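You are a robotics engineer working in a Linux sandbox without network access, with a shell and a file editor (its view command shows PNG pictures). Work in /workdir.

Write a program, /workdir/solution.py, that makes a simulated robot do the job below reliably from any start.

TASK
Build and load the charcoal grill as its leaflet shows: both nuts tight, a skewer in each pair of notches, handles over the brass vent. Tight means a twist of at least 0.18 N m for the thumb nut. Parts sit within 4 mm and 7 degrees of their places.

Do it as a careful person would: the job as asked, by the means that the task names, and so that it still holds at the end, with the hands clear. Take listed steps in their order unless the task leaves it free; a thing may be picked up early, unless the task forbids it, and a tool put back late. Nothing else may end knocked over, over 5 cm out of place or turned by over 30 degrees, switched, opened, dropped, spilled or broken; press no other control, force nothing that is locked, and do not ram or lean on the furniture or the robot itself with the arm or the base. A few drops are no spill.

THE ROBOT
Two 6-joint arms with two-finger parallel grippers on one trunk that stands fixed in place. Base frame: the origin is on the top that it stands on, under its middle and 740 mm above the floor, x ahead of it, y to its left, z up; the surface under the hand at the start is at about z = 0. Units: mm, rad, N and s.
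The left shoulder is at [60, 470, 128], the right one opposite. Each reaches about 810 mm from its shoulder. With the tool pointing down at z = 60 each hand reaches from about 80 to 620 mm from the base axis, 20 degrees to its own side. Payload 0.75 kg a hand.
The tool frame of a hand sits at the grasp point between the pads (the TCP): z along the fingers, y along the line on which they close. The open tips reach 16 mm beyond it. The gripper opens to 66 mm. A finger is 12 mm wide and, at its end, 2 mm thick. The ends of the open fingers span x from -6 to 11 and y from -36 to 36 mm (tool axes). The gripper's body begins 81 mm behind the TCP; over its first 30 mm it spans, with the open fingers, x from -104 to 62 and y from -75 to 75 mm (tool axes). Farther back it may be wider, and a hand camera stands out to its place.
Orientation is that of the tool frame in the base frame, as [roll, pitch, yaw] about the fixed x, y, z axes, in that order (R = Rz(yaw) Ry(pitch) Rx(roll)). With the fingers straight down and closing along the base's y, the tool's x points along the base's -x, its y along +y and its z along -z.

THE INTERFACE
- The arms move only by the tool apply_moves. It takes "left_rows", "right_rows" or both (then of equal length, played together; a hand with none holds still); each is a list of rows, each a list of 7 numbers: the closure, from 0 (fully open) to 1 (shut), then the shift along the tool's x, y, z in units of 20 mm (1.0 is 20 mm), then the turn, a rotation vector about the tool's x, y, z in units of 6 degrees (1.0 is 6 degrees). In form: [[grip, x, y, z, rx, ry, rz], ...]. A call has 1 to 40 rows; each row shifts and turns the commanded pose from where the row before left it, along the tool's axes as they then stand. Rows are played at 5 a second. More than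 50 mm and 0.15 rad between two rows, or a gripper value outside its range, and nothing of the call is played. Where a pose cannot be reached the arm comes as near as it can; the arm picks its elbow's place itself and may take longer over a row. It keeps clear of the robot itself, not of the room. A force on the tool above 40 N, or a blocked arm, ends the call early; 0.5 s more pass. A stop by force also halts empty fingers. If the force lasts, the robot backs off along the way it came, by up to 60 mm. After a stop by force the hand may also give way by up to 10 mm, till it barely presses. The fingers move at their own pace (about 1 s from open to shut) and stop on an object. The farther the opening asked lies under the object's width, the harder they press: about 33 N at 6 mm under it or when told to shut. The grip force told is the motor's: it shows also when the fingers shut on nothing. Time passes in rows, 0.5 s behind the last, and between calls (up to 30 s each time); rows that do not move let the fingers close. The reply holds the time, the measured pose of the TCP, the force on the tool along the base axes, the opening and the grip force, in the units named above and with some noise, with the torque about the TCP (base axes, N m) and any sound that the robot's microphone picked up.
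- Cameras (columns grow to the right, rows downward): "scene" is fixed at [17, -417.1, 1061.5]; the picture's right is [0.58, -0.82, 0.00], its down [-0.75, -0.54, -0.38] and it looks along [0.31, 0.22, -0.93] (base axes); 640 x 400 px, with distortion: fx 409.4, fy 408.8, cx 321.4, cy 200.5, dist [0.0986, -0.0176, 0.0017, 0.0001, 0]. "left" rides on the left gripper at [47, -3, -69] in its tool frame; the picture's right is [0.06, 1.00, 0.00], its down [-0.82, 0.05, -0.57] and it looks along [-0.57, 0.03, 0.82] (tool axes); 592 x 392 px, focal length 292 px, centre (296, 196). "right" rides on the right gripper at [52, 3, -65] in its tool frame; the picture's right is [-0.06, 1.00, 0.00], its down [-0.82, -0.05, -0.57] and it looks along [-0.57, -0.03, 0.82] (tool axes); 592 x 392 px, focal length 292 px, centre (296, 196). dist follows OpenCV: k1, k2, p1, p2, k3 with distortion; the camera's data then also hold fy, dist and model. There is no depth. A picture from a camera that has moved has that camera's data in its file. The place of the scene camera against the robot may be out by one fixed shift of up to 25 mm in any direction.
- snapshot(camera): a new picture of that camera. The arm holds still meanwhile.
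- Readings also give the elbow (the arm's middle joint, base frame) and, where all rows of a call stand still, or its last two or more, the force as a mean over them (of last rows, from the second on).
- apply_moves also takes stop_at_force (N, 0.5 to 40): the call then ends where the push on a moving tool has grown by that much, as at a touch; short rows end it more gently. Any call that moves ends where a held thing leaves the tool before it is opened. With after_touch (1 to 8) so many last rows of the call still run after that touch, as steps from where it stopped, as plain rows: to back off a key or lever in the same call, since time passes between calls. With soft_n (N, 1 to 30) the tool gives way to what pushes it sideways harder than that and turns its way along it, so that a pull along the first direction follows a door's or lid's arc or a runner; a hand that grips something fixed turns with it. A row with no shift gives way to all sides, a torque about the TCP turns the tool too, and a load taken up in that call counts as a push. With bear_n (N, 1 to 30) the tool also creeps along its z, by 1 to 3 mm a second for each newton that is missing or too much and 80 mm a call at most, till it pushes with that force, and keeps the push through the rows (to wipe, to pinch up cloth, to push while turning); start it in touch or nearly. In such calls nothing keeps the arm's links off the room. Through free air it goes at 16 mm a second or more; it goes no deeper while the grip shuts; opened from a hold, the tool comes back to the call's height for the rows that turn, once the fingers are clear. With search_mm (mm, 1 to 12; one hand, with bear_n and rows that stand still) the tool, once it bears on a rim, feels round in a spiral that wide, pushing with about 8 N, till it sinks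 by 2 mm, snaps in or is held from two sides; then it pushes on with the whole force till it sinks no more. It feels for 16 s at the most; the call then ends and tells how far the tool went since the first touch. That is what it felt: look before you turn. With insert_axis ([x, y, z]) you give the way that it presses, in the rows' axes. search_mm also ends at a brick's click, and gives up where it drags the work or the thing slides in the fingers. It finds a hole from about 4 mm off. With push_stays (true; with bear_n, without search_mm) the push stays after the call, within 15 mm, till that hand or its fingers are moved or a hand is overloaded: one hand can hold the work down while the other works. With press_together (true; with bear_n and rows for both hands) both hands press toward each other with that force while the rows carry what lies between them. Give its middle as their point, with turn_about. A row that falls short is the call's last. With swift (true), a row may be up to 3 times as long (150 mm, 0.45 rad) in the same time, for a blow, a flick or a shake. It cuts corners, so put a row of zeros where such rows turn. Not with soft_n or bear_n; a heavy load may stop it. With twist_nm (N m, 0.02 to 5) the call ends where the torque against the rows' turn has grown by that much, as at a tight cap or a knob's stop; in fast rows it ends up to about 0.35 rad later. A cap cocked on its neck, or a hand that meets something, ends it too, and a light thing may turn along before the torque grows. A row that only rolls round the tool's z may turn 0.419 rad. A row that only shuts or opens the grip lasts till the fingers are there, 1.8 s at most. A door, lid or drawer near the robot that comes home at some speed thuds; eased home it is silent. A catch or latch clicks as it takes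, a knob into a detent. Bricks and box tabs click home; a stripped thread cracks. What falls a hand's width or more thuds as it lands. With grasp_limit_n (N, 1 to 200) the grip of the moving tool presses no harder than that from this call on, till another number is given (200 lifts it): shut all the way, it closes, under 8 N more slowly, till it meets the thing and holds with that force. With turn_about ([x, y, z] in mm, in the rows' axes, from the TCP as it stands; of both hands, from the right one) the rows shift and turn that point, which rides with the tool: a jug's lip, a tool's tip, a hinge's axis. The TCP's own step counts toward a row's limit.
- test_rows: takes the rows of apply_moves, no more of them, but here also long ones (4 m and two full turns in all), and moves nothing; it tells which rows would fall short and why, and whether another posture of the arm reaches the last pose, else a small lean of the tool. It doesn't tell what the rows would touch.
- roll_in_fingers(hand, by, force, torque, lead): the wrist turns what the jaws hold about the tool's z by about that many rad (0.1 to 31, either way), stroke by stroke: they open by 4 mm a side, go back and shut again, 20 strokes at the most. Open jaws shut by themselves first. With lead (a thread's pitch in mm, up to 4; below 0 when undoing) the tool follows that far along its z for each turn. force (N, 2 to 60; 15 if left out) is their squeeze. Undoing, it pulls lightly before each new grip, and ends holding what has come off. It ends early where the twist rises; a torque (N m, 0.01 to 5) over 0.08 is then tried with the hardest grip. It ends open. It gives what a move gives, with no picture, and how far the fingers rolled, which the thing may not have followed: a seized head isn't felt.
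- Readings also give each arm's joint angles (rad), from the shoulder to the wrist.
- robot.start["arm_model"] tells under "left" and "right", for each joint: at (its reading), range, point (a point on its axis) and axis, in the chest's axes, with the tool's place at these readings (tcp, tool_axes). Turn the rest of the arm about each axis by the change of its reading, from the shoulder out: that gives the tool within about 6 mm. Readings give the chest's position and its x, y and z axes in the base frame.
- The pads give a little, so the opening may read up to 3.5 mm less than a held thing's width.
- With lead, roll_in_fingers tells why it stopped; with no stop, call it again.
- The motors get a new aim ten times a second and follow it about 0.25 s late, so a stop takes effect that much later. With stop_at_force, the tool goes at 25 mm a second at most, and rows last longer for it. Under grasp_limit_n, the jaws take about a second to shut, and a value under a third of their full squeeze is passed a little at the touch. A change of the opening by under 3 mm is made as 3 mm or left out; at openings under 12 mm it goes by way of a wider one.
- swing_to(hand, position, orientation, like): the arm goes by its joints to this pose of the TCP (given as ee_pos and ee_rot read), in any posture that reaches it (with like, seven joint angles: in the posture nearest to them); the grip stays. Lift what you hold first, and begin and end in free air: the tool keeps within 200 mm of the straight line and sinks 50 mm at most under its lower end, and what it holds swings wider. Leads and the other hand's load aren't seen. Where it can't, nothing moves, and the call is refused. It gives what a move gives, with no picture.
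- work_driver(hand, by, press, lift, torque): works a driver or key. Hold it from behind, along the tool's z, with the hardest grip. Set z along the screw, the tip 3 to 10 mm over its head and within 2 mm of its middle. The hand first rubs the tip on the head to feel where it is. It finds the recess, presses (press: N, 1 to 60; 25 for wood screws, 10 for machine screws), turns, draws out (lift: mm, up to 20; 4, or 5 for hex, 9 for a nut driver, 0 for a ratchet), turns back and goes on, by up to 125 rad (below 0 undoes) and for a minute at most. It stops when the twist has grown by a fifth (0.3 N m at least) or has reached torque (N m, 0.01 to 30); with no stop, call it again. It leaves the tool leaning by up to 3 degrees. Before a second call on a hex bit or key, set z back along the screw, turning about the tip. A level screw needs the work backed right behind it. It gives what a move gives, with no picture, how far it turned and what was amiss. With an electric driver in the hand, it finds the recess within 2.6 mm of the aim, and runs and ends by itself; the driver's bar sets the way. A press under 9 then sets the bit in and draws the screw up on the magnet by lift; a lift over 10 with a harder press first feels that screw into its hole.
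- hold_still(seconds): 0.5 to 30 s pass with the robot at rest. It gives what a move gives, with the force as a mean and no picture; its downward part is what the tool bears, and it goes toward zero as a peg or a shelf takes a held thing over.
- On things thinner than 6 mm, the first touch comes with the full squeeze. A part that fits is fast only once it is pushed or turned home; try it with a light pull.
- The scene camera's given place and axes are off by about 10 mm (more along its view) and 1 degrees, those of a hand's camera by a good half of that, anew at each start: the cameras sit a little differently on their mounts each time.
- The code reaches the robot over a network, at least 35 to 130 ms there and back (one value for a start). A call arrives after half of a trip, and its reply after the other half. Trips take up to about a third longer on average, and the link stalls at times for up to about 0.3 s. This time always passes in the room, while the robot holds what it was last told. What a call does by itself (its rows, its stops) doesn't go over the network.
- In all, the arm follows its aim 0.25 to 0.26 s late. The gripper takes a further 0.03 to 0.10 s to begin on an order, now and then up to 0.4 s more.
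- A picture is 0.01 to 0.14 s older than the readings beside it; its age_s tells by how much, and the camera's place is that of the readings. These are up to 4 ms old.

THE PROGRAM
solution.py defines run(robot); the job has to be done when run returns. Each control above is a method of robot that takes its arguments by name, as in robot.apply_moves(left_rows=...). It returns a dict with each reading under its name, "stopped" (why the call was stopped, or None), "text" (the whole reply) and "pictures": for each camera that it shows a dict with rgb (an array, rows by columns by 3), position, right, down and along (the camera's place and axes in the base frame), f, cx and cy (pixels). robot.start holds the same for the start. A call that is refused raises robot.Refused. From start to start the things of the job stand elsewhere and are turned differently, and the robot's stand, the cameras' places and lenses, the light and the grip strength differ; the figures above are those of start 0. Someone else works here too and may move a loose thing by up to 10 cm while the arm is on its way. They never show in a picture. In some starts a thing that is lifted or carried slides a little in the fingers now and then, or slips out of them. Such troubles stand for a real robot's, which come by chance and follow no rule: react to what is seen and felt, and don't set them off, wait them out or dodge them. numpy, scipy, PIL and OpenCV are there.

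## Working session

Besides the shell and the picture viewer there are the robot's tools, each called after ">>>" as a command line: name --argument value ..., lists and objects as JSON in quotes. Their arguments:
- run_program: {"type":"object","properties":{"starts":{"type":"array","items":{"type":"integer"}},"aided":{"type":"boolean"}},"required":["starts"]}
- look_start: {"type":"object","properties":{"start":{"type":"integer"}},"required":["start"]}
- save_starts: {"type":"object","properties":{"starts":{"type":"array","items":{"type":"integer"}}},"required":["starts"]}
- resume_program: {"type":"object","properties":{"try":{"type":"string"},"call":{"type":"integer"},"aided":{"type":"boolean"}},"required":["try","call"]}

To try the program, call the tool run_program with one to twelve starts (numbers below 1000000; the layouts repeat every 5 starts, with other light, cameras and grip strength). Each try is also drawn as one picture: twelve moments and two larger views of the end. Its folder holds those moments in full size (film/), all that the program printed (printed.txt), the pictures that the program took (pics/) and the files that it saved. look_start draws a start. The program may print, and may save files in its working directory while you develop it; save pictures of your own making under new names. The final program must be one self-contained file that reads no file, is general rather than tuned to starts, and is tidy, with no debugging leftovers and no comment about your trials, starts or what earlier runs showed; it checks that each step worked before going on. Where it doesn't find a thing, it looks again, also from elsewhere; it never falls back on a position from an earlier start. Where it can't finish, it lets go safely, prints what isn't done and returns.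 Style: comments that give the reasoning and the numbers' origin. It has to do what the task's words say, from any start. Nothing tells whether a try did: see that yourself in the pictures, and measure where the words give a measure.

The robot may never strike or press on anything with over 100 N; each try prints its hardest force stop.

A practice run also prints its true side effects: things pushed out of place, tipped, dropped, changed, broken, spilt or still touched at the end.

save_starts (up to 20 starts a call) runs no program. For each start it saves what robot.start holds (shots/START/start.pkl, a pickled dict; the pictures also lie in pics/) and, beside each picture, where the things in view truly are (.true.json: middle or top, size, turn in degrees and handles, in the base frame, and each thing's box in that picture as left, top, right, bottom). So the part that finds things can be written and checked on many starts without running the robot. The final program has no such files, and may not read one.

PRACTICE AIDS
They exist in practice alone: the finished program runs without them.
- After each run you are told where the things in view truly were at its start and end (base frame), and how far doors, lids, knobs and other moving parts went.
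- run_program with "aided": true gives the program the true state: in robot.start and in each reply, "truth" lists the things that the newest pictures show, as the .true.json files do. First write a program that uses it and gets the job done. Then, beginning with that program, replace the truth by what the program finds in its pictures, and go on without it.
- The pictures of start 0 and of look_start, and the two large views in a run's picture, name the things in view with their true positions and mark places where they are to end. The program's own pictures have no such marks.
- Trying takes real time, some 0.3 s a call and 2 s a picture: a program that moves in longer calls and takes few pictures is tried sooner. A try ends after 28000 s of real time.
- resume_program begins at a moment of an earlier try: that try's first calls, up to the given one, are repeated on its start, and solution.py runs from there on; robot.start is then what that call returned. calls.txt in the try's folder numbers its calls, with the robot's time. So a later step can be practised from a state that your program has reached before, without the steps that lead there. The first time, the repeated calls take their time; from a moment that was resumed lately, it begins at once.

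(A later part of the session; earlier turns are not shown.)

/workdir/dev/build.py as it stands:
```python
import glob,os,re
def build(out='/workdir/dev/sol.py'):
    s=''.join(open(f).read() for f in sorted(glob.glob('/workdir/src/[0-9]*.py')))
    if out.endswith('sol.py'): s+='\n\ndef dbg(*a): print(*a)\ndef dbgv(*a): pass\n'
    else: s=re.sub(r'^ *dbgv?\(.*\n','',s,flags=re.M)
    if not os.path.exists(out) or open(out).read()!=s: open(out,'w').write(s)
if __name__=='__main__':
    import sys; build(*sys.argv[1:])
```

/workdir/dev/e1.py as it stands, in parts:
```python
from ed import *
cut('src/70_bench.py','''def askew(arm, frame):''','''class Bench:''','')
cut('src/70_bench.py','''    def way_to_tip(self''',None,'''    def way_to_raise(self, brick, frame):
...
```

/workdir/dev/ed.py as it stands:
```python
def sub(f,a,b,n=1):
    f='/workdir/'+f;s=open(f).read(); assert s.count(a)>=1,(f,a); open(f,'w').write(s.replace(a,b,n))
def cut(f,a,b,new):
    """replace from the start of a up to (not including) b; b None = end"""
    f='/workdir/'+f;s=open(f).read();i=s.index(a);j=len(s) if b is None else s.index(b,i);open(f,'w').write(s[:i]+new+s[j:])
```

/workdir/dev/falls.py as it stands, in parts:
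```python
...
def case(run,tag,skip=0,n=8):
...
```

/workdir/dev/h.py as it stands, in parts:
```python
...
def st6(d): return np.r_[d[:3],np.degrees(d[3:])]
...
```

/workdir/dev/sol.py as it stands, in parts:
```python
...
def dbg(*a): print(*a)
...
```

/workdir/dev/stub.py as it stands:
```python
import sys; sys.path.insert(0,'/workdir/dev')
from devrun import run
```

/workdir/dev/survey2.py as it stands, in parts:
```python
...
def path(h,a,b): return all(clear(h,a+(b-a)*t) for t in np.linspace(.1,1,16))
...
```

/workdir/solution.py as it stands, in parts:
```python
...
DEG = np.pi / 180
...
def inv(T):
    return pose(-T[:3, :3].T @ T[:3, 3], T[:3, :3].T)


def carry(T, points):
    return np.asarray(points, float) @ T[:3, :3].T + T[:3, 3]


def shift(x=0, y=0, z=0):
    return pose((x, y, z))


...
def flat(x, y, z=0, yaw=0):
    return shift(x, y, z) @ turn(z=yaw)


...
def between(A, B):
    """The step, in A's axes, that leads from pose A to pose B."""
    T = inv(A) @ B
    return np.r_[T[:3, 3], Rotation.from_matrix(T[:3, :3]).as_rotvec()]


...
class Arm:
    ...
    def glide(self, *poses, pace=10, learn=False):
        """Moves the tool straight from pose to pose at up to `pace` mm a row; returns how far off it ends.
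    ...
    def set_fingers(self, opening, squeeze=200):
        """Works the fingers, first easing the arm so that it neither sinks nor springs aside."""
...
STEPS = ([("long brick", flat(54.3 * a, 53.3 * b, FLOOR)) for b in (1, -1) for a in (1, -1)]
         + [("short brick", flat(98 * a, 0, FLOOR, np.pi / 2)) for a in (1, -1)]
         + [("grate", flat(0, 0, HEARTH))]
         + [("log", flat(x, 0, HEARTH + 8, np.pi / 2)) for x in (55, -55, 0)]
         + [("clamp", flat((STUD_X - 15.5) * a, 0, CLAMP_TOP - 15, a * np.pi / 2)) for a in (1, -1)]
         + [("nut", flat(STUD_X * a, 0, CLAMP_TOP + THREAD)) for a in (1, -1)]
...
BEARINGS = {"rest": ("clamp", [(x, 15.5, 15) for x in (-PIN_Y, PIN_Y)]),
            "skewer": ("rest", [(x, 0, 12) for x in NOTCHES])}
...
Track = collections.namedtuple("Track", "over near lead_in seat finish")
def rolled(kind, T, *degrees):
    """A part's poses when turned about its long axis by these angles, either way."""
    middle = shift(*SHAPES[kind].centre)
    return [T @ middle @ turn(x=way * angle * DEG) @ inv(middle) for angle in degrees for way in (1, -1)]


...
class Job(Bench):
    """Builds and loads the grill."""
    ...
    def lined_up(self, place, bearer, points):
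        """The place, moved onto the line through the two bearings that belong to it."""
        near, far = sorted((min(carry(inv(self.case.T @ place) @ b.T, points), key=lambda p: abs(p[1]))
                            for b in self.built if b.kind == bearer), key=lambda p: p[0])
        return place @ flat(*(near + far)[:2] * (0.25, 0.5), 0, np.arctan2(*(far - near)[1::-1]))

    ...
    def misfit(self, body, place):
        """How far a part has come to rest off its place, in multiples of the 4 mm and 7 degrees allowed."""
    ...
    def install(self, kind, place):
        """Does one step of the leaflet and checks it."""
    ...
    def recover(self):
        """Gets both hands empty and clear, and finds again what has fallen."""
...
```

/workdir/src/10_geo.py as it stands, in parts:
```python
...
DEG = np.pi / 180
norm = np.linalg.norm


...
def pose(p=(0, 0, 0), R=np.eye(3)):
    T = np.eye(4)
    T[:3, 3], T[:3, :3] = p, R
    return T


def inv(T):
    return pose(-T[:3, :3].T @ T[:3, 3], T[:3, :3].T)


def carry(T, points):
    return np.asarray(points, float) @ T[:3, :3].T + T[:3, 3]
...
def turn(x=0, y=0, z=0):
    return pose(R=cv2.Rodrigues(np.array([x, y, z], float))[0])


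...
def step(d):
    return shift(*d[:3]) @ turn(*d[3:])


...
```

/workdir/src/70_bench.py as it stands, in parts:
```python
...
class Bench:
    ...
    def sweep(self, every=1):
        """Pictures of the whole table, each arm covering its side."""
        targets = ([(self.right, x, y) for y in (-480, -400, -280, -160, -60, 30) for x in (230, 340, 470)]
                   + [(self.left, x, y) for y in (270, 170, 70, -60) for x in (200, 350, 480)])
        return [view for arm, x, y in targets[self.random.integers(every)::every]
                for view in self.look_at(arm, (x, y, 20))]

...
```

View /workdir/v/a.png

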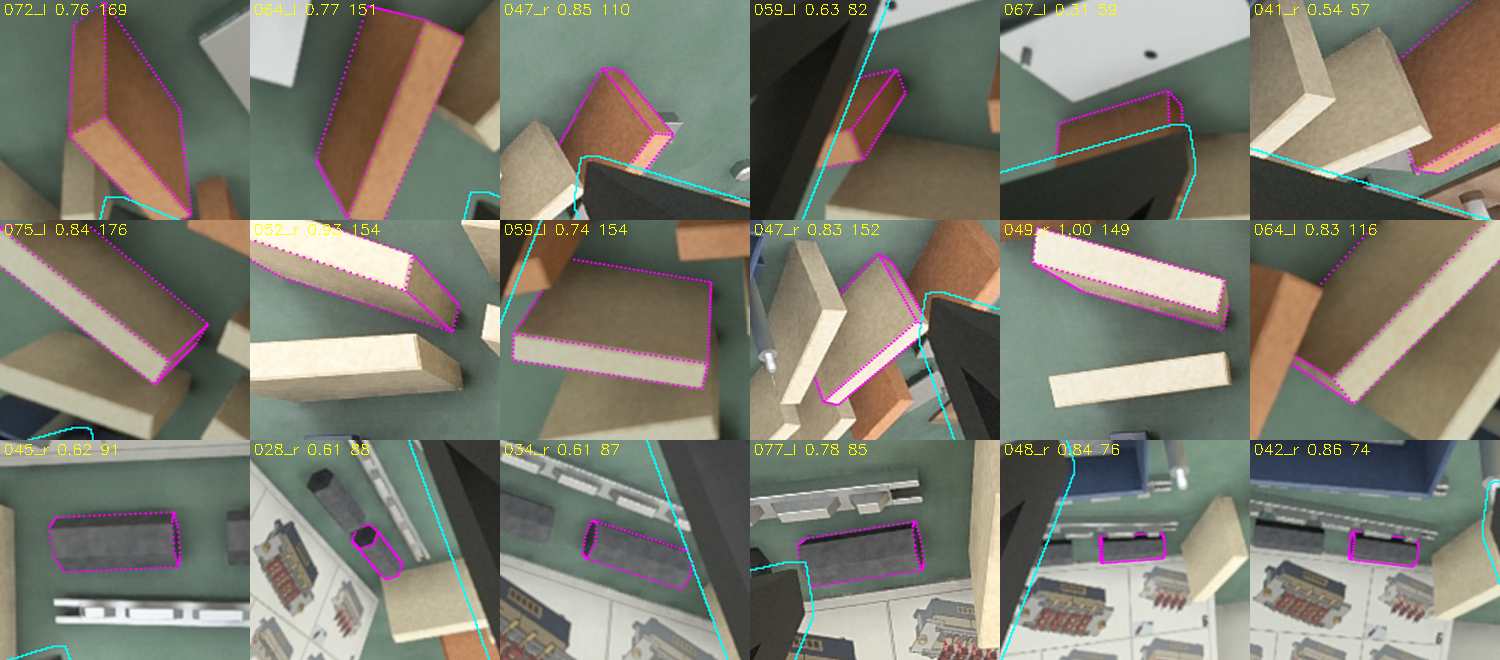

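```bash
cd /workdir && python - <<'E'
import sys; sys.path.insert(0,'/workdir/dev')
from ed import *
sub('src/70_bench.py',"for y in (270, 170, 70, -60)","for y in (320, 250, 170, 70, -60)")
E
rm -rf src_bak9; cp -r src src_bak9; cat wedge/patch.py; cat dev/resume.txt dev/stub.py dev/log.sh; ls runs | tail -12; W=200 bash dev/log.sh 079_start55 2>/dev/null | sed -n 1,60p
```

```text
from h import *
def cycle(job,robot,k,tag):
    seen={}
    def mis(body,place):
        r=Job.misfit(job,body,place);seen['T']=body.T;return r
    job.misfit=mis
    try: ok=job.install(*STEPS[k])
    except Trouble as e:
        del job.misfit;sol.dbg('RES trouble',e);job.recover();return
    del job.misfit
    o=robot.snapshot(camera='scene');C=[flat(*t['centre'][:2],0,t['yaw']*DEG) for t in o['truth'] if t['name']=='grill case'][0]
    sol.dbg('RES',tag,k,'seen',st6(between(job.case.T@STEPS[k][1]@shift(-14.5,0,10.5),seen['T']@shift(-14.5,0,10.5))),[(t['name'][-4:],*carry(inv(C),t['centre']).round(1).tolist(),t['yaw'],t['tilt']) for t in o['truth'] if 'skewer' in t['name'] and t['centre'][2]>90])
    b=job.built.pop();b.T=seen['T'];job.loose.append(b)
def main(job,robot):
    for i in range(12): cycle(job,robot,16+i%4,'a')
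071_start55 16
import sys; sys.path.insert(0,'/workdir/dev')
from devrun import run
#!/bin/bash
# usage: log.sh run [from] [to]  (no glide lines)
grep -v -e glide -e '^  *[~^]' -e '^    [a-z]' /workdir/runs/$1/dbg.txt | awk -v a=${2:-0} -v b=${3:-99999} '($1+0>=a && $1+0<=b) || $1+0==0' | sed -e 's/  */ /g' -e 's/\([0-9]\.[0-9][0-9]\)[0-9]*/\1/g' | cut -c1-${W:-200}
078_start74
079_start55
080_start100
080_start101
080_start102
080_start103
080_start104
080_start105
080_start106
080_start107
080_start108
080_start109
900 grip right 22 [25. 0.] [-80. 0. 5.]
904 check skewer [-0.2 -0.1 -0. -0. -0. 0. ] [('skewer', 0.91, 171.0), ('skewer', 0.79, 29.0), ('skewer', 0.87, 48.0), ('skewer', 0.55, 44.0)]
906 check skewer [ 1.2 0.3 0. -0. 0. 0. ] [('skewer', 0.78, 122.0), ('skewer', 0.83, 45.0), ('skewer', 0.0, 0.0), ('skewer', 0.85, 26.0)]
908 gripped skewer 8.1
910 hold skewer [-0. -0. -0. -0. 0. -0.] 0.66 0.75 8.1
913 hold skewer [-0. -0. -0. -0. -0. -0.] 0.66 0.8 8.1
913 sight [-0.1 -0.2 -0. -0. -0. 0. ] (0.80, 233)
915 hold skewer [-0. -0. -0. -0. 0. -0.] 0.73 0.76 8.1
915 pins [-54. -0.2 9. ] [54. -0. 9.]
918 led in [ 0.4 0.3 4.4 -0. -0. 0. ]
919 lowered 0 0 4.32 [-0.3 0.3 4.3 0. 0. -0. ] 8.1
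920 hold skewer [-0. -0. -0. 0. 0. -0.] 0.68 0.82 8.1
928 grill [-0.1 -0. 0. 0. -0. 0.1] 0.79
928 placed skewer [-0.8 -0.9 -0.7 8.4 0.1 1.2] 0.91
929 RES a 16 seen [-0.8 -0.9 -0.7 8.4 0.1 1.2] [('rest', 2.0, 53.0, 107.0, -90.0, 0), ('rest', -0.0, -55.0, 107.0, -90.0, 0), ('ewer', -62.0, -14.0, 110.0, -90.0, 8)]
929 grip right 22 [-0. 0.] [-80. 0. 5.]
933 check skewer [-0.2 -0.2 -0. 0. 0. -0. ] [('skewer', 0.84, 188.0)]
935 check skewer [ 0.8 -0.1 0. -0. 0. 0. ] [('skewer', 0.88, 171.0)]
937 gripped skewer 7.5
939 hold skewer [-0. 0. -0. -0. 0. 0.] 0.68 0.84 7.5
942 hold skewer [-0. -0. -0. -0. -0. 0.] 0.86 0.91 7.5
942 sight [-0.1 -0.1 0. -0. -0. 0. ] (0.85, 478)
944 hold skewer [ 0. 0. -0. -0. -0. 0.] 0.76 0.81 7.5
944 pins [-54. -0.6 9. ] [54. -0. 9.]
949 led in [ 0.3 -0.7 4. -0. -0. -0. ]
950 lowered 0 0 4.37 [ 0.3 0.6 4.4 0. -0. -0. ] 7.5
951 hold skewer [-0. -0. -0. -0. 0. -0.] 0.77 0.85 7.5
959 grill [ 0.2 -0.3 -0. 0. -0. 0.1] 0.88
959 placed skewer [-0.4 -2. -0.8 -1.5 0.1 2.1] 0.87
960 RES a 17 seen [-0.4 -2. -0.8 -1.5 0.1 2.1] [('rest', 2.0, 53.0, 107.0, -90.0, 0), ('rest', 2.0, -54.0, 107.0, -90.0, 0), ('ewer', -19.0, -14.0, 110.0, -88.0, 0)]
960 grip right 22 [-0. 0.] [-80. 0. 5.]
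964 check skewer [ 0.4 -0.1 -0. 0. 0. 0. ] [('skewer', 0.84, 177.0)]
966 check skewer [ 0.2 0.1 -0. 0. 0. -0. ] [('skewer', 0.86, 170.0)]
968 gripped skewer 7.5
970 hold skewer [ 0. -0. -0. -0. -0. -0.] 0.85 0.9 7.5
973 hold skewer [-0. -0. -0. -0. 0. -0.] 0.87 0.91 7.5
973 sight [-0.2 -0.1 -0. 0. -0. -0. ] (0.87, 473)
975 hold skewer [-0. 0. -0. 0. 0. 0.] 0.89 0.87 7.5
975 pins [-54. -2. 9.] [54. -0. 9.]
977 led in [-0. -0.1 3.5 -0. 0. -0. ]
978 lowered 0 0 3.72 [-0. 0.1 3.7 -0. 0. 0. ] 7.5
979 hold skewer [ 0. -0. -0. 0. -0. -0.] 0.81 0.81 7.5
987 grill [ 0.2 -0.2 -0. 0. 0. 0. ] 0.84
987 placed skewer [-0.4 -2.3 -0.8 0.1 0.4 2.4] 0.92
988 RES a 18 seen [-0.4 -2.3 -0.8 0.1 0.4 2.5] [('rest', 1.0, 53.0, 107.0, -90.0, 0), ('rest', 2.0, -54.0, 107.0, -90.0, 0), ('ewer', 23.0, -15.0, 110.0, -88.0, 0)]
988 grip right 22 [-0. 0.] [-80. 0. 5.]
992 check skewer [ 0.5 0.1 0. -0. 0. 0. ] [('skewer', 0.87, 179.0)]
994 check skewer [-0.1 0. 0. -0. 0. 0. ] [('skewer', 0.85, 170.0)]
996 gripped skewer 7.5
998 hold skewer [ 0. -0. 0. -0. -0. 0.] 0.93 0.87 7.5
1001 hold skewer [ 0. 0. -0. -0. -0. 0.] 0.85 0.88 7.5
1001 sight [ 0.1 0. 0. -0. -0. 0. ] (0.89, 372)
1003 hold skewer [ 0. -0. -0. -0. -0. 0.] 0.78 0.9 7.5
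1003 pins [-54. -3.2 9. ] [54. -0.8 9. ]
1005 led in [-0.3 0.2 4.2 -0. -0. -0. ]
1006 lowered 0 0 4.01 [-0.6 0.7 4. 0. 0. 0. ] 7.5
1007 hold skewer [-0. -0. -0. -0. 0. 0.] 0.85 0.87 7.5
1015 grill [-0.1 0.1 -0. 0. 0. -0. ] 0.92
1015 placed skewer [-1.6 -1.3 -0.9 -1.5 0.1 -0.9] 0.84
1016 RES a 19 seen [-1.6 -1.3 -0.9 -1.5 0.1 -0.9] [('rest', 1.0, 53.0, 107.0, -90.0, 0), ('rest', 2.0, -54.0, 107.0, -90.0, 0), ('ewer', 65.0, -16.0, 110.0, -91.0, 2)]
```

```bash
cd /workdir && cat > dev/patch.py <<'E'
from h import *
P={}
def true(robot,cam='scene'):
    o=robot.snapshot(camera=cam);C=P['case']
    return [(t['name'][-4:],*carry(inv(C),t['centre']).round(0).tolist(),t['yaw'],t['tilt']) for t in o['truth'] if 'skewer' in t['name'] and t['centre'][2]>90]
def tilt(robot,cam='scene'): return [t[-1] for t in true(robot,cam) if t[0]=='ewer']
_tracks=sol.tracks
def tracks(kind,place):
    out=[]
    for t in _tracks(kind,place)[:1]:
        m=inv(t.seat)@rolled(kind,place,-P.get('side',0)*P['bias'])[0];out.append(Track(t.over@m,t.near@m,[T@m for T in t.lead_in],t.seat@m,[]))
    return out
sol.tracks=tracks
def cycle(job,robot,k,**par):
    seen={};P.update(par);place=STEPS[k][1]
    near=(inv(place)@job.lined_up(place,*BEARINGS['skewer'])@shift(-54))[1,3];P['side']=s=-1 if near>0 else 1
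    def mis(body,place):
        r=Job.misfit(job,body,place);seen['T']=body.T;return r
    def let_go(arm,opening):
        line=job.case.T@job.lined_up(place,*BEARINGS['skewer'])
        a,b=s*P['near'],-s*P['far']
        T=rolled('skewer',line@flat(0,(a+b)/2,P['z'],(b-a)/108),-s*P['bias'])[0]
        arm.glide(T@inv(arm.hold),pace=2);seen['at']=st6(between(line@shift(-54,0,10.5),arm.held.T@shift(-54,0,10.5)))
        seen['t']=[tilt(robot,'right')];T0=arm.tool
        arm.set_fingers(opening,10);seen['t'].append(tilt(robot,'right'));seen['ease']=(arm.tool-T0)[:3,3]
        Job.let_go(job,arm,opening)
    job.misfit=mis;job.let_go=let_go
    try: ok=job.install(*STEPS[k])
    except Trouble as e:
        del job.misfit,job.let_go;sol.dbg('RES trouble',e);job.recover();return
    del job.misfit,job.let_go
    seen['t'].append(tilt(robot));robot.hold_still(seconds=30)
    sol.dbg('RES',list(par.values()),k,s,'at',seen['at'][1:],'ease',seen['ease'],'seen',st6(between(job.case.T@place@shift(-14.5,0,10.5),seen['T']@shift(-14.5,0,10.5)))[[1,3,5]],seen['t'],[(t[1],*t[4:]) if t[0]=='ewer' else t[1] for t in true(robot)])
    b=job.built.pop();b.T=seen['T'];job.loose.append(b)
def main(job,robot):
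    P['case']=[flat(*t['centre'][:2],0,t['yaw']*DEG) for t in robot.snapshot(camera='scene')['truth'] if t['name']=='grill case'][0]
    for i in range(8): cycle(job,robot,16+i%4,near=2.8,far=1.9,z=0.5,bias=3)
    for i in range(8): cycle(job,robot,16+i%4,near=2.8,far=3.2,z=0.5,bias=0)
E
cp dev/stub.py solution.py
```

```text
(no output)
```

>>> resume_program --try "071_start55" --call 900 --aided true

```text
start 55: the program ran to its end; ended at 3260 s after 557 calls; force stops 0; side effects: none; picture: runs/082_start55/film.png
truly, at the start (base frame, mm): grill case middle [248.0, -140.0, 53.0], turned -90.0 degrees; long firebrick middle [273.0, 31.0, 39.0], turned 4.0 degrees; long firebrick middle [275.0, 89.0, 39.0], turned -18.0 degrees; long firebrick middle [412.0, 37.0, 39.0], turned -14.0 degrees; long firebrick middle [407.0, 101.0, 39.0], turned -6.0 degrees; short firebrick middle [211.0, 144.0, 39.0], turned 6.0 degrees; short firebrick middle [367.0, 154.0, 39.0], turned -2.0 degrees; fire grate middle [491.0, -469.0, 9.0], turned -76.0 degrees; charcoal log middle [483.0, -41.0, 13.0], turned 0.0 degrees; charcoal log middle [383.0, -89.0, 13.0], turned -1.0 degrees; charcoal log middle [482.0, -241.0, 13.0], turned 0.0 degrees; brick clamp middle [262.0, 220.0, 14.0], turned -80.0 degrees; brick clamp middle [425.0, 244.0, 14.0], turned -118.0 degrees; skewer rest middle [339.0, -194.0, 10.0], turned -91.0 degrees; skewer rest middle [437.0, -115.0, 10.0], turned -94.0 degrees; tuna skewer middle [254.0, -392.0, 15.0], turned -65.0 degrees
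truly, at the end (base frame, mm): grill case middle [247.0, -140.0, 53.0], turned -90.0 degrees; long firebrick middle [299.0, -195.0, 55.0], turned 89.0 degrees; long firebrick middle [300.0, -87.0, 55.0], turned -90.0 degrees; long firebrick middle [193.0, -194.0, 55.0], turned -91.0 degrees; long firebrick middle [194.0, -86.0, 55.0], turned -90.0 degrees; short firebrick middle [245.0, -238.0, 55.0], turned 180.0 degrees; short firebrick middle [249.0, -42.0, 55.0], turned 0.0 degrees; fire grate middle [247.0, -141.0, 49.0], turned -91.0 degrees; charcoal log middle [246.0, -141.0, 60.0], turned -91.0 degrees; charcoal log middle [246.0, -196.0, 60.0], turned -91.0 degrees; charcoal log middle [247.0, -86.0, 60.0], turned -91.0 degrees; brick clamp middle [246.0, -250.0, 95.0], turned -91.0 degrees; brick clamp middle [247.0, -31.0, 95.0], turned 89.0 degrees; skewer rest middle [300.0, -141.0, 107.0], turned -90.0 degrees; skewer rest middle [192.0, -138.0, 107.0], turned -90.0 degrees; tuna skewer middle [231.0, -118.0, 110.0], turned -90.0 degrees
```

```bash
cd /workdir && W=220 bash dev/log.sh 081_start55 | grep -A8 'Traceback'; W=220 bash dev/log.sh 081_start55 | grep RES
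```

```text
grep: /workdir/runs/081_start55/dbg.txt: No such file or directory
grep: /workdir/runs/081_start55/dbg.txt: No such file or directory
```

```bash
cd /workdir && W=220 bash dev/log.sh 082_start55 | grep -A8 'Traceback'; W=220 bash dev/log.sh 082_start55 | grep RES
```

```text
936 RES [2.8, 1.9, 0.5, 3] 16 -1 at [-2.8 0.4 3. 0.2 2.3] ease [ 0.1 0.1 -0.1] seen [-0.9 -4.4 1.5] [[3], [11], [11]] [2.0, 1.0, (-62.0, -89.0, 11)]
972 RES [2.8, 1.9, 0.5, 3] 17 1 at [ 2.8 1.4 -3. 0.2 -2.8] ease [-0.2 0.1 0. ] seen [-0.3 5.8 -1.4] [[3], [11], [11]] [2.0, 1.0, (-20.0, -92.0, 11)]
1010 RES [2.8, 1.9, 0.5, 3] 18 1 at [ 1.9 0.5 -3.2 0. -2.5] ease [0. 0. 0.] seen [-0.4 -2.2 -1.5] [[2], [1], [1]] [2.0, 1.0, (22.0, -92.0, 1)]
1045 RES [2.8, 1.9, 0.5, 3] 19 1 at [ 3.4 1.1 -3. 0.2 -2.7] ease [0. 0. 0.] seen [ 0.4 -5.2 -2.2] [[3], [3], [3]] [2.0, -1.0, (63.0, -93.0, 3)]
1079 RES [2.8, 1.9, 0.5, 3] 16 1 at [ 3.1 1.7 -3. 0.2 -2.8] ease [-0.1 0. 0. ] seen [ 0.8 -3.2 -2.2] [[1], [4], [4]] [2.0, -1.0, (-63.0, -93.0, 4)]
1116 RES [2.8, 1.9, 0.5, 3] 17 -1 at [-2.9 2.1 3.3 0.3 2.5] ease [-0.1 -0.8 -0.3] seen [ 0.2 -6.7 0.5] [[2], [11], [11]] [2.0, -1.0, (-21.0, -90.0, 11)]
1151 RES [2.8, 1.9, 0.5, 3] 18 -1 at [-2.8 1.7 3.2 0.1 2. ] ease [-0.1 -0.5 0.1] seen [-0. -6.6 0.6] [[1], [11], [11]] [2.0, -1.0, (21.0, -90.0, 11)]
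1188 RES [2.8, 1.9, 0.5, 3] 19 -1 at [-2.2 1. 3.3 0.3 2.4] ease [-0. 0. 0.1] seen [-0.2 -0.1 0.6] [[3], [2], [2]] [1.0, -1.0, (63.0, -90.0, 2)]
1223 RES [2.8, 3.2, 0.5, 0] 16 -1 at [-1.7 0.2 0.3 0.2 3. ] ease [-0.1 0.1 0. ] seen [-0.5 1.5 1.5] [[0], [0], [0]] [1.0, -0.0, (-62.0, -89.0, 0)]
1258 RES [2.8, 3.2, 0.5, 0] 17 -1 at [-2.7 1.1 0.4 -0.2 3.3] ease [-0.2 0. 0.1] seen [-0.6 -7.1 1.5] [[1], [11], [11]] [1.0, -0.0, (-20.0, -89.0, 11)]
1293 RES [2.8, 3.2, 0.5, 0] 18 1 at [ 3.4 1.9 0.1 0. -2.8] ease [-0.1 -0. 0. ] seen [ 0.8 1.2 -1.9] [[0], [3], [3]] [1.0, -1.0, (21.0, -92.0, 3)]
1328 RES [2.8, 3.2, 0.5, 0] 19 1 at [ 4.3 1.7 0.4 0.2 -2.8] ease [0. 0.1 0. ] seen [ 2.3 -2.5 -2.6] [[1], [2], [2]] [1.0, -2.0, (61.0, -93.0, 2)]
1366 RES [2.8, 3.2, 0.5, 0] 16 -1 at [-1.7 0.9 0.2 0.1 2.8] ease [-0.1 0. 0. ] seen [ 1.1 10. -0. ] [[0], [10], [10]] [1.0, -2.0, (-64.0, -91.0, 10)]
1419 RES trouble the grill is not to be seen
1436 RES trouble the grill is not to be seen
1453 RES trouble the grill is not to be seen
```

```bash
cd /workdir && W=170 bash dev/log.sh 082_start55 1330 1440; W=170 bash dev/log.sh 082_start55 | grep ' grill'|head -14; cat dev/show.py; ls runs/082_start55/v | grep jpg | tail -12
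```

```text
1332 check skewer [ 0.5 -0.3 -0. -0. 0. -0. ] [('skewer', 0.88, 175.0)]
1334 check skewer [-0.1 0. -0. -0. 0. 0. ] [('skewer', 0.88, 165.0)]
1336 gripped skewer 7.5
1338 hold skewer [-0. 0. 0. -0. 0. 0.] 0.79 0.8 7.5
1341 hold skewer [-0. 0. -0. -0. 0. 0.] 0.84 0.78 7.5
1341 sight [ 0.9 -1.1 -0. 0. 0. 0.1] (0.81, 411)
1343 hold skewer [-0. 0. 0. -0. 0. 0.] 0.81 0.79 7.5
1343 pins [-54.5 2.2 9.1] [54.5 -0.9 9. ]
1349 led in [-0.5 0.4 1.6 -0. -0. 0. ]
1350 lowered 0 0 1.42 [-0.4 0.1 1.4 0. -0. -0. ] 7.5
1351 hold skewer [-0. 0. -0. 0. 0. 0.] 0.7 0.73 7.5
1351 pins [-54.5 2.2 9.1] [54.5 -0.9 9. ]
1363 grill [ 1.1 0.6 -0. -0. -0. 0.1] 0.60
1363 placed skewer [-1.1 1.1 -1.9 10. 0.4 -0. ] 0.79
1366 RES [2.8, 3.2, 0.5, 0] 16 -1 at [-1.7 0.9 0.2 0.1 2.8] ease [-0.1 0. 0. ] seen [ 1.1 10. -0. ] [[0], [10], [10]] [1.0, -2.0, (-64.0, -91.0, 10)]
1366 pins [-55.6 2.3 9.4] [55.5 -0.9 9. ]
1366 grip right 22 [-0. 0.] [-80. 0. 5.]
1370 check skewer [-1. -0.3 0. 0. -0. -0. ] [('skewer', 0.79, 178.0)]
1372 check skewer [ 0.7 0.2 0. 0. -0. 0. ] [('skewer', 0.77, 160.0)]
1374 gripped skewer 7.5
1376 hold skewer [-0. 0. 0. -0. 0. 0.] 0.64 0.71 7.5
1379 hold skewer [-0. 0. -0. -0. 0. 0.] 0.75 0.73 7.5
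1379 sight [ 2. -1.5 0. -0. 0. -0.2] (0.46, 503)
1381 hold skewer [-0. 0. -0. -0. 0. 0.] 0.74 0.78 7.5
1381 pins [-55.6 3. 9.4] [55.5 -0.9 9. ]
1389 led in [-1.5 2.5 5.4 0. -0. 0. ]
1390 lowered 0 0 -0.20 [-2.6 -0. -0.2 -0. -0. -0. ] 7.5
1391 hold skewer [-0. -0. -0. -0. 0. 0.] 0.82 0.81 7.5
1391 pins [-55.6 3. 9.4] [55.5 -0.9 9. ]
1403 grill [0.1 0.5 0. 0. 0. 0.7] 0.34
1407 grill [-3.8 -1.4 -0. -0. -0. 0.9] 0.53
1407 placed skewer [-1.5 -2.3 -3.9 1.8 -0.1 -0.5] 0.73
1411 grill [-3.2 -0.4 -0. -0. 0. 1. ] 0.16
1415 grill [50. 5.7 -0. -0. -0. 2.3] 0.27
1419 grill [50.2 6.2 -0. 0. -0. 3.7] 0.28
1419 RES trouble the grill is not to be seen
1423 pins [-58.9 3.2 10.2] [58.7 -1. 8.9]
1428 grill [-3.6 -0.4 -0. -0. -0. 1.3] 0.15
1432 grill [86. 4.4 0. 0. -0. -1.1] 0.31
1436 grill [-3.6 -1.9 0. -0. 0. 1.8] 0.22
1436 RES trouble the grill is not to be seen
1440 pins [-58.9 3.2 10.2] [58.7 -1. 8.9]
933 grill [ 0.1 -0.1 -0. 0. -0. 0. ] 0.81
969 grill [ 0. 0.1 0. 0. -0. 0.1] 0.90
1007 grill [ 0.1 -0.2 0. 0. -0. 0.1] 0.86
1042 grill [-0.1 -0.2 0. 0. -0. 0. ] 0.92
1076 grill [ 0. 0.1 0. -0. -0. -0. ] 0.87
1113 grill [ 0.1 0.1 -0. 0. -0. 0. ] 0.86
1148 grill [ 0.1 0. -0. 0. -0. -0. ] 0.85
1185 grill [-0.2 0. -0. 0. -0. 0. ] 0.88
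1220 grill [ 0.2 0.1 -0. 0. -0. -0. ] 0.87
1255 grill [ 0.1 -0. -0. 0. -0. 0. ] 0.87
1290 grill [-0.4 0. -0. 0. -0. -0. ] 0.82
1325 grill [ 0. 0.3 -0. 0. -0. -0.1] 0.83
1363 grill [ 1.1 0.6 -0. -0. -0. 0.1] 0.60
1403 grill [0.1 0.5 0. 0. 0. 0.7] 0.34
import sys,glob,cv2,numpy as np
run=sys.argv[1];ims=[]
for t in sys.argv[2:]:
    r=run
    if ':' in t: r,t=t.split(':')
    ims.append(cv2.imread(sorted(glob.glob(f'/workdir/runs/{r}/v/*{t}*.jpg'))[0]))
c=2 if len(ims)>1 else 1;h,w=ims[0].shape[:2]
W=np.zeros((h*((len(ims)+c-1)//c),w*c,3),np.uint8)
for k,i in enumerate(ims): W[k//c*h:k//c*h+h,k%c*w:k%c*w+w]=i
cv2.imwrite('/workdir/v/a.png',W)
1363_placed1.jpg
1363_placed2.jpg
1370_check.jpg
1372_check.jpg
1376_hold.jpg
1379_hold.jpg
1381_hold.jpg
1381_rests.jpg
1391_hold.jpg
1407_placed0.jpg
1407_placed1.jpg
1407_placed2.jpg
```

```bash
cd /workdir && python - <<'E'
import sys; sys.path.insert(0,'/workdir/dev')
from ed import *
sub('src/10_geo.py','''def inv(T):
    return pose(-T[:3, :3].T @ T[:3, 3], T[:3, :3].T)


''','')
sub('src/10_geo.py',"norm = np.linalg.norm\n","inv, norm = np.linalg.inv, np.linalg.norm\n")
sub('dev/patch.py',"        Job.let_go(job,arm,opening)","""        for _ in range(2): arm.set_fingers(0,10);seen['t'].append(tuple(tilt(robot,'right')));arm.set_fingers(opening,10);seen['t'].append(tilt(robot,'right'))
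        Job.let_go(job,arm,opening)""")
cut('dev/patch.py',"    for i in range(8): cycle",None,"    for i in range(12): cycle(job,robot,16+i%4,near=2.8,far=3.5,z=0.5,bias=0)\n")
E
cd dev; python - <<'E'
from h import *
T=flat(1,2,3,.4)@turn(.1,.2,.3)
for i in range(200): T=T@step(np.random.randn(6)*.01)@inv(T)@T
print(np.abs(T[:3,:3]@T[:3,:3].T-np.eye(3)).max())
import timeit;print(timeit.timeit(lambda:inv(T),number=10000),timeit.timeit(lambda:pose(-T[:3, :3].T @ T[:3, 3], T[:3, :3].T),number=10000))
E
cd ..; cp src/* src_bak9/
```

```text
3.1086244689504383e-15
0.03196514300361741 0.039616787995328195
```

>>> resume_program --try "071_start55" --call 900 --aided true

```text
start 55: the program ran to its end; ended at 3023 s after 524 calls; force stops 0; side effects: none; picture: runs/083_start55/film.png
truly, at the start (base frame, mm): grill case middle [248.0, -140.0, 53.0], turned -90.0 degrees; long firebrick middle [273.0, 31.0, 39.0], turned 4.0 degrees; long firebrick middle [275.0, 89.0, 39.0], turned -18.0 degrees; long firebrick middle [412.0, 37.0, 39.0], turned -14.0 degrees; long firebrick middle [407.0, 101.0, 39.0], turned -6.0 degrees; short firebrick middle [211.0, 144.0, 39.0], turned 6.0 degrees; short firebrick middle [367.0, 154.0, 39.0], turned -2.0 degrees; fire grate middle [491.0, -469.0, 9.0], turned -76.0 degrees; charcoal log middle [483.0, -41.0, 13.0], turned 0.0 degrees; charcoal log middle [383.0, -89.0, 13.0], turned -1.0 degrees; charcoal log middle [482.0, -241.0, 13.0], turned 0.0 degrees; brick clamp middle [262.0, 220.0, 14.0], turned -80.0 degrees; brick clamp middle [425.0, 244.0, 14.0], turned -118.0 degrees; skewer rest middle [339.0, -194.0, 10.0], turned -91.0 degrees; skewer rest middle [437.0, -115.0, 10.0],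 turned -94.0 degrees; tuna skewer middle [254.0, -392.0, 15.0], turned -65.0 degrees
truly, at the end (base frame, mm): grill case middle [247.0, -140.0, 53.0], turned -90.0 degrees; long firebrick middle [299.0, -195.0, 55.0], turned 89.0 degrees; long firebrick middle [300.0, -87.0, 55.0], turned -90.0 degrees; long firebrick middle [193.0, -194.0, 55.0], turned -91.0 degrees; long firebrick middle [194.0, -86.0, 55.0], turned -90.0 degrees; short firebrick middle [245.0, -238.0, 55.0], turned 180.0 degrees; short firebrick middle [249.0, -42.0, 55.0], turned 0.0 degrees; fire grate middle [247.0, -141.0, 49.0], turned -91.0 degrees; charcoal log middle [246.0, -141.0, 60.0], turned -91.0 degrees; charcoal log middle [246.0, -196.0, 60.0], turned -91.0 degrees; charcoal log middle [247.0, -86.0, 60.0], turned -91.0 degrees; brick clamp middle [246.0, -250.0, 95.0], turned -91.0 degrees; brick clamp middle [247.0, -31.0, 95.0], turned 89.0 degrees; skewer rest middle [300.0, -139.0, 107.0], turned -90.0 degrees; skewer rest middle [194.0, -139.0, 107.0], turned -90.0 degrees; tuna skewer middle [233.0, -202.0, 110.0], turned -89.0 degrees
```

```bash
cd /workdir && r=$(ls runs | tail -1); W=220 bash dev/log.sh $r | grep -A8 'Traceback'; W=240 bash dev/log.sh $r | grep RES
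```

```text
945 RES [2.8, 3.5, 0.5, 0] 16 -1 at [-2.3 1.9 -0.1 -0. 2.8] ease [0.6 1.2 0.3] seen [-0.1 6.7 2.7] [[0], [11], (0,), [11], (9,), [10], [10]] [-1.0, -0.0, (-63.0, -88.0, 10)]
987 RES [2.8, 3.5, 0.5, 0] 17 1 at [ 4.3 1.8 0. -0.2 -2.8] ease [-0.2 -1.1 -0. ] seen [ 1.5 7.8 -2.8] [[2], [0], (0,), [11], (10,), [11], [11]] [2.0, -2.0, (-22.0, -93.0, 11)]
1035 RES [2.8, 3.5, 0.5, 0] 18 1 at [ 3.6 2.2 0.1 -0.2 -3.1] ease [-0.2 -0.3 0.2] seen [ 1.7 2.9 -4.3] [[2], [11], (1,), [11], (1,), [3], [3]] [3.0, -4.0, (19.0, -95.0, 3)]
1078 RES [2.8, 3.5, 0.5, 0] 19 -1 at [-2.9 1.2 0.2 -0.1 3.1] ease [ 0.1 -0.1 -0. ] seen [0.9 7.4 0.5] [[0], [3], (3,), [1], (1,), [11], [11]] [1.0, -2.0, (62.0, -90.0, 11)]
1122 RES [2.8, 3.5, 0.5, 0] 16 -1 at [-2.6 1. 0.2 -0.1 3.3] ease [ 0. -0. -0.] seen [ 0.9 -1.1 2. ] [[0], [2], (3,), [1], (2,), [2], [2]] [-1.0, -0.0, (-63.0, -89.0, 2)]
1164 RES [2.8, 3.5, 0.5, 0] 17 -1 at [-2.6 0.6 0.3 0. 3.3] ease [-0. -0.1 -0. ] seen [-0.5 2.6 2.7] [[0], [4], (1,), [1], (0,), [3], [3]] [-1.0, 1.0, (-20.0, -88.0, 3)]
1209 RES [2.8, 3.5, 0.5, 0] 18 -1 at [-2.3 0.7 0.1 0. 3.4] ease [-0. -0. 0.1] seen [-1.9 4.1 3.8] [[0], [2], (2,), [1], (0,), [7], [7]] [-1.0, 3.0, (23.0, -87.0, 7)]
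1251 RES [2.8, 3.5, 0.5, 0] 19 1 at [ 3.4 2. -0. 0.1 -3.2] ease [ 0. 0.1 -0. ] seen [ 0.3 -0.4 -0.5] [[3], [7], (2,), [11], (2,), [1], [1]] [0.0, -0.0, (63.0, -91.0, 1)]
1294 RES [2.8, 3.5, 0.5, 0] 16 1 at [ 3.4 1.5 0.1 0.1 -3.2] ease [-0.1 -0.5 0.5] seen [ 0.1 -37.4 -1.4] [[1], [25], (27,), [35], (35,), [35], [35]] [2.0, -0.0, (-63.0, -92.0, 35)]
1337 RES [2.8, 3.5, 0.5, 0] 17 1 at [ 3.2 1.2 -0.3 0.1 -3.4] ease [-0. -0.2 -0.1] seen [ 0.1 4.2 -2.4] [[2], [11], (11,), [10], (5,), [6], [6]] [2.0, -1.0, (-21.0, -93.0, 6)]
1382 RES [2.8, 3.5, 0.5, 0] 18 1 at [ 2.5 1.1 -0. 0.1 -3.3] ease [0. 0. 0.] seen [ 1.3 -0.4 -3.3] [[1], [1], (0,), [0], (1,), [1], [1]] [2.0, -2.0, (20.0, -94.0, 1)]
1424 RES [2.8, 3.5, 0.5, 0] 19 -1 at [-1.9 1. 0. -0.1 3.1] ease [0. 0. 0.] seen [0.8 6.1 1.8] [[0], [3], (3,), [1], (1,), [11], [11]] [-1.0, -1.0, (62.0, -89.0, 11)]
```

```bash
cd /workdir && cp dev/patch.py wedge/patch2.py; : > dev/patch.py; python dev/build.py /workdir/solution.py; cat dev/endpics.py; python dev/endpics.py 1 080_start10{0,1,2,4,5,6,7,8,9}
```

```text
"""The last two hand-camera pictures of each run, side by side."""
import sys,glob,cv2,numpy as np,os
ims=[]
for r in sys.argv[2:]:
    F=sorted(glob.glob(f'/workdir/runs/{r}/pics/*_right.png'),key=lambda f:int(os.path.basename(f).split('_')[0]))
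    for f in F[-int(sys.argv[1]):]:
        im=cv2.imread(f);cv2.putText(im,r,(5,20),0,.7,(0,255,255),2);ims.append(im)
c=3 if len(ims)>4 else 2;h,w=ims[0].shape[:2];W=np.zeros((h*((len(ims)+c-1)//c),w*c,3),np.uint8)
for k,i in enumerate(ims): W[k//c*h:k//c*h+h,k%c*w:k%c*w+w]=i
cv2.imwrite('/workdir/v/a.png',W)
```

View /workdir/v/a.png

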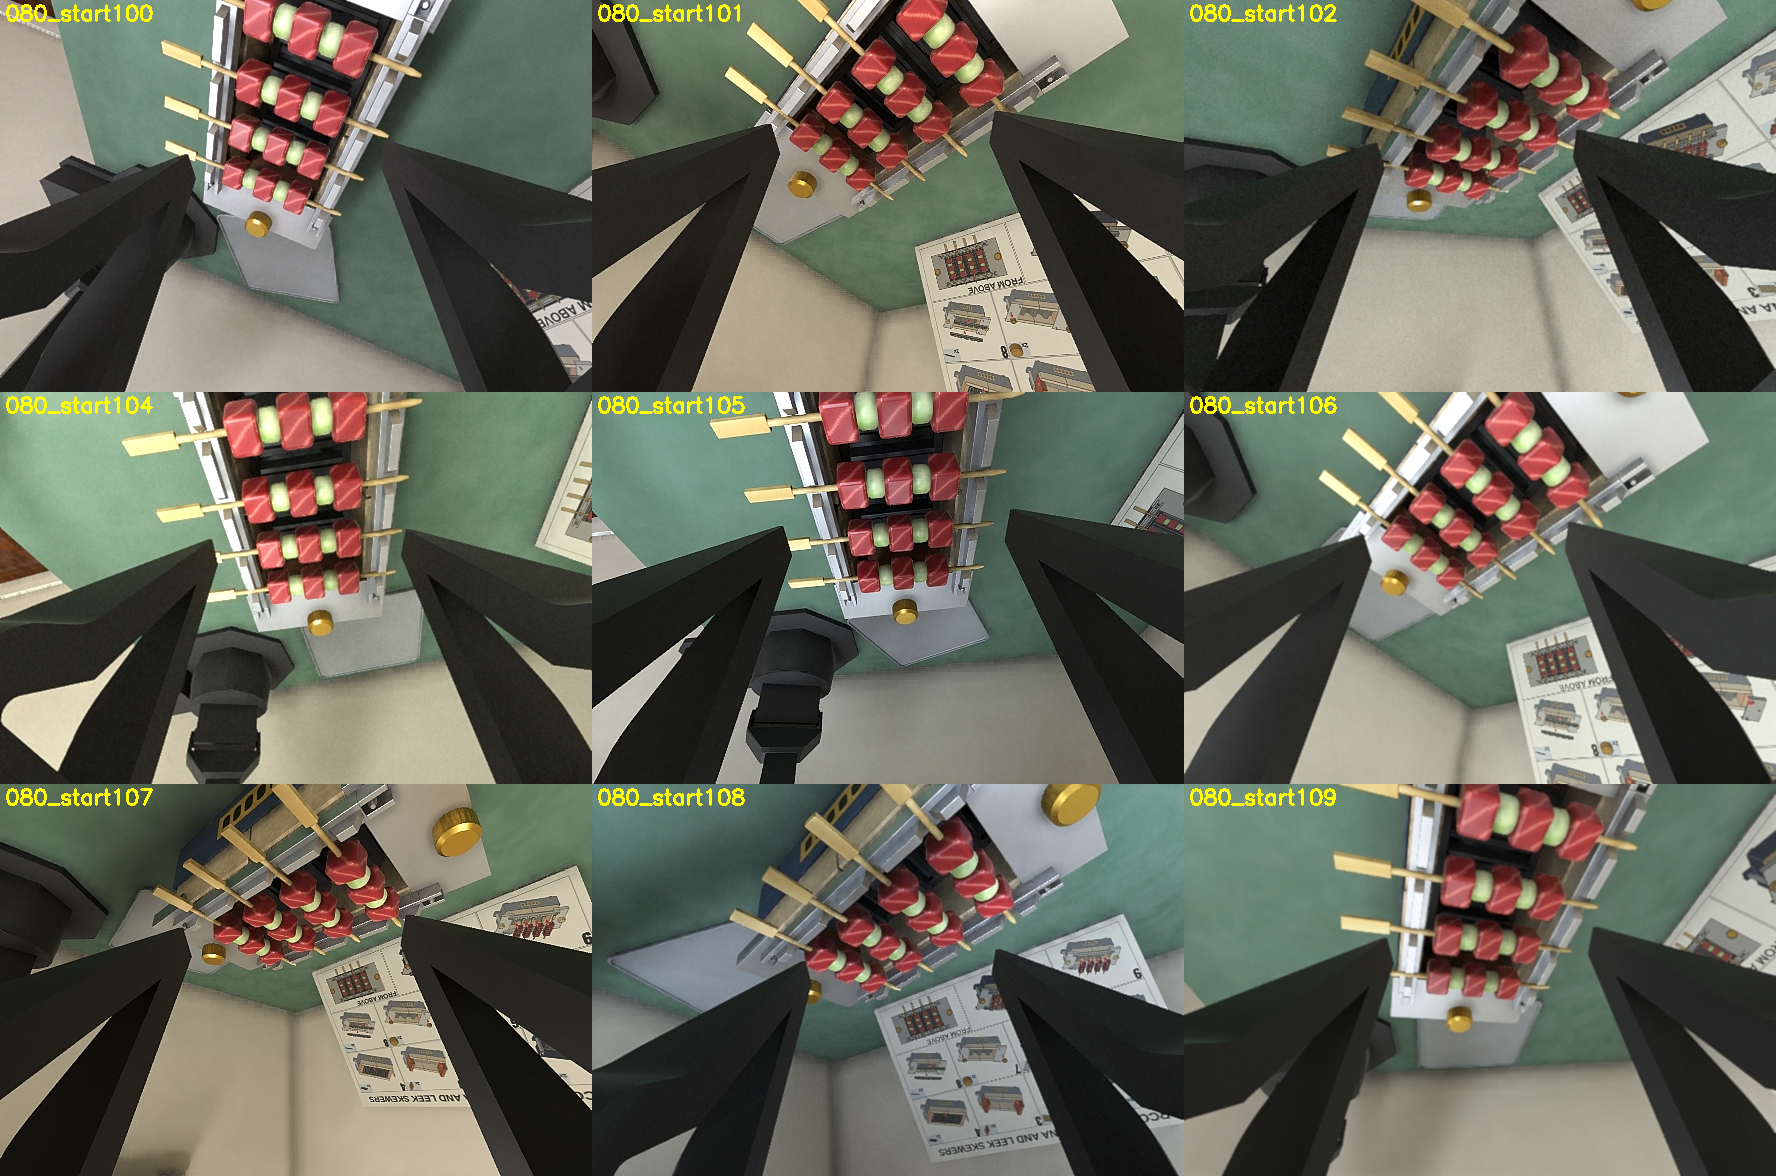

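```bash
cd /workdir && grep -c dbg solution.py; awk 'length>120' solution.py | wc -l; python -m pyflakes solution.py 2>&1 | head; grep -n -A26 'def survey' solution.py
```

```text
0
0
python3.13: No module named pyflakes
1287:    def survey(self):
1288-        """Looks the table over from many postures, which also calibrates arms and cameras."""
1289-        views, calibrations = self.sweep(), [self.right.calibration, self.left.calibration]
1290-        calibrate_by_features(views, calibrations)
1291-        cramped = self.room
1292-        for tried in range(4):
1293-            if tried > 1:
1294-                views += self.sweep(2)
1295-            else:
1296-                self.loose = []  # the first round's finds only serve to finish the calibration
1297-            for view in views:
1298-                view.refresh()
1299-            self.room = cramped[:1] + Survey(views, [], TABLE).room() + cramped[-1:]
1300-            self.adopt(views, discover(views, self.loose + self.room[1:-1] + self.own_body, self.missing, TABLE))
1301-            for _ in range(2):
1302-                fit(views, self.scene, {b: ROUGHLY if b.kind == "skewer" else RESTING for b in self.loose},
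1303-                    calibrations=calibrations)
1304-            if tried and not self.missing:
1305-                break
1306-        self.room = Survey(views, [], TABLE).room()
1307-        # The sill is judged only from the table's edge: keep 12 mm more from it, as far as the job allows.
1308-        room = -carry(inv(self.room[-1].T) @ self.right.calibration.shoulder, self.right.calibration.errors[6:9])[0]
1309-        self.right.elbow_room = np.clip(ELBOW_ROOM, room - 12, room)
1310-        return views
1311-
1312-    def adopt(self, views, found):
1313-        """Adds parts that have been found to the loose ones."""
```

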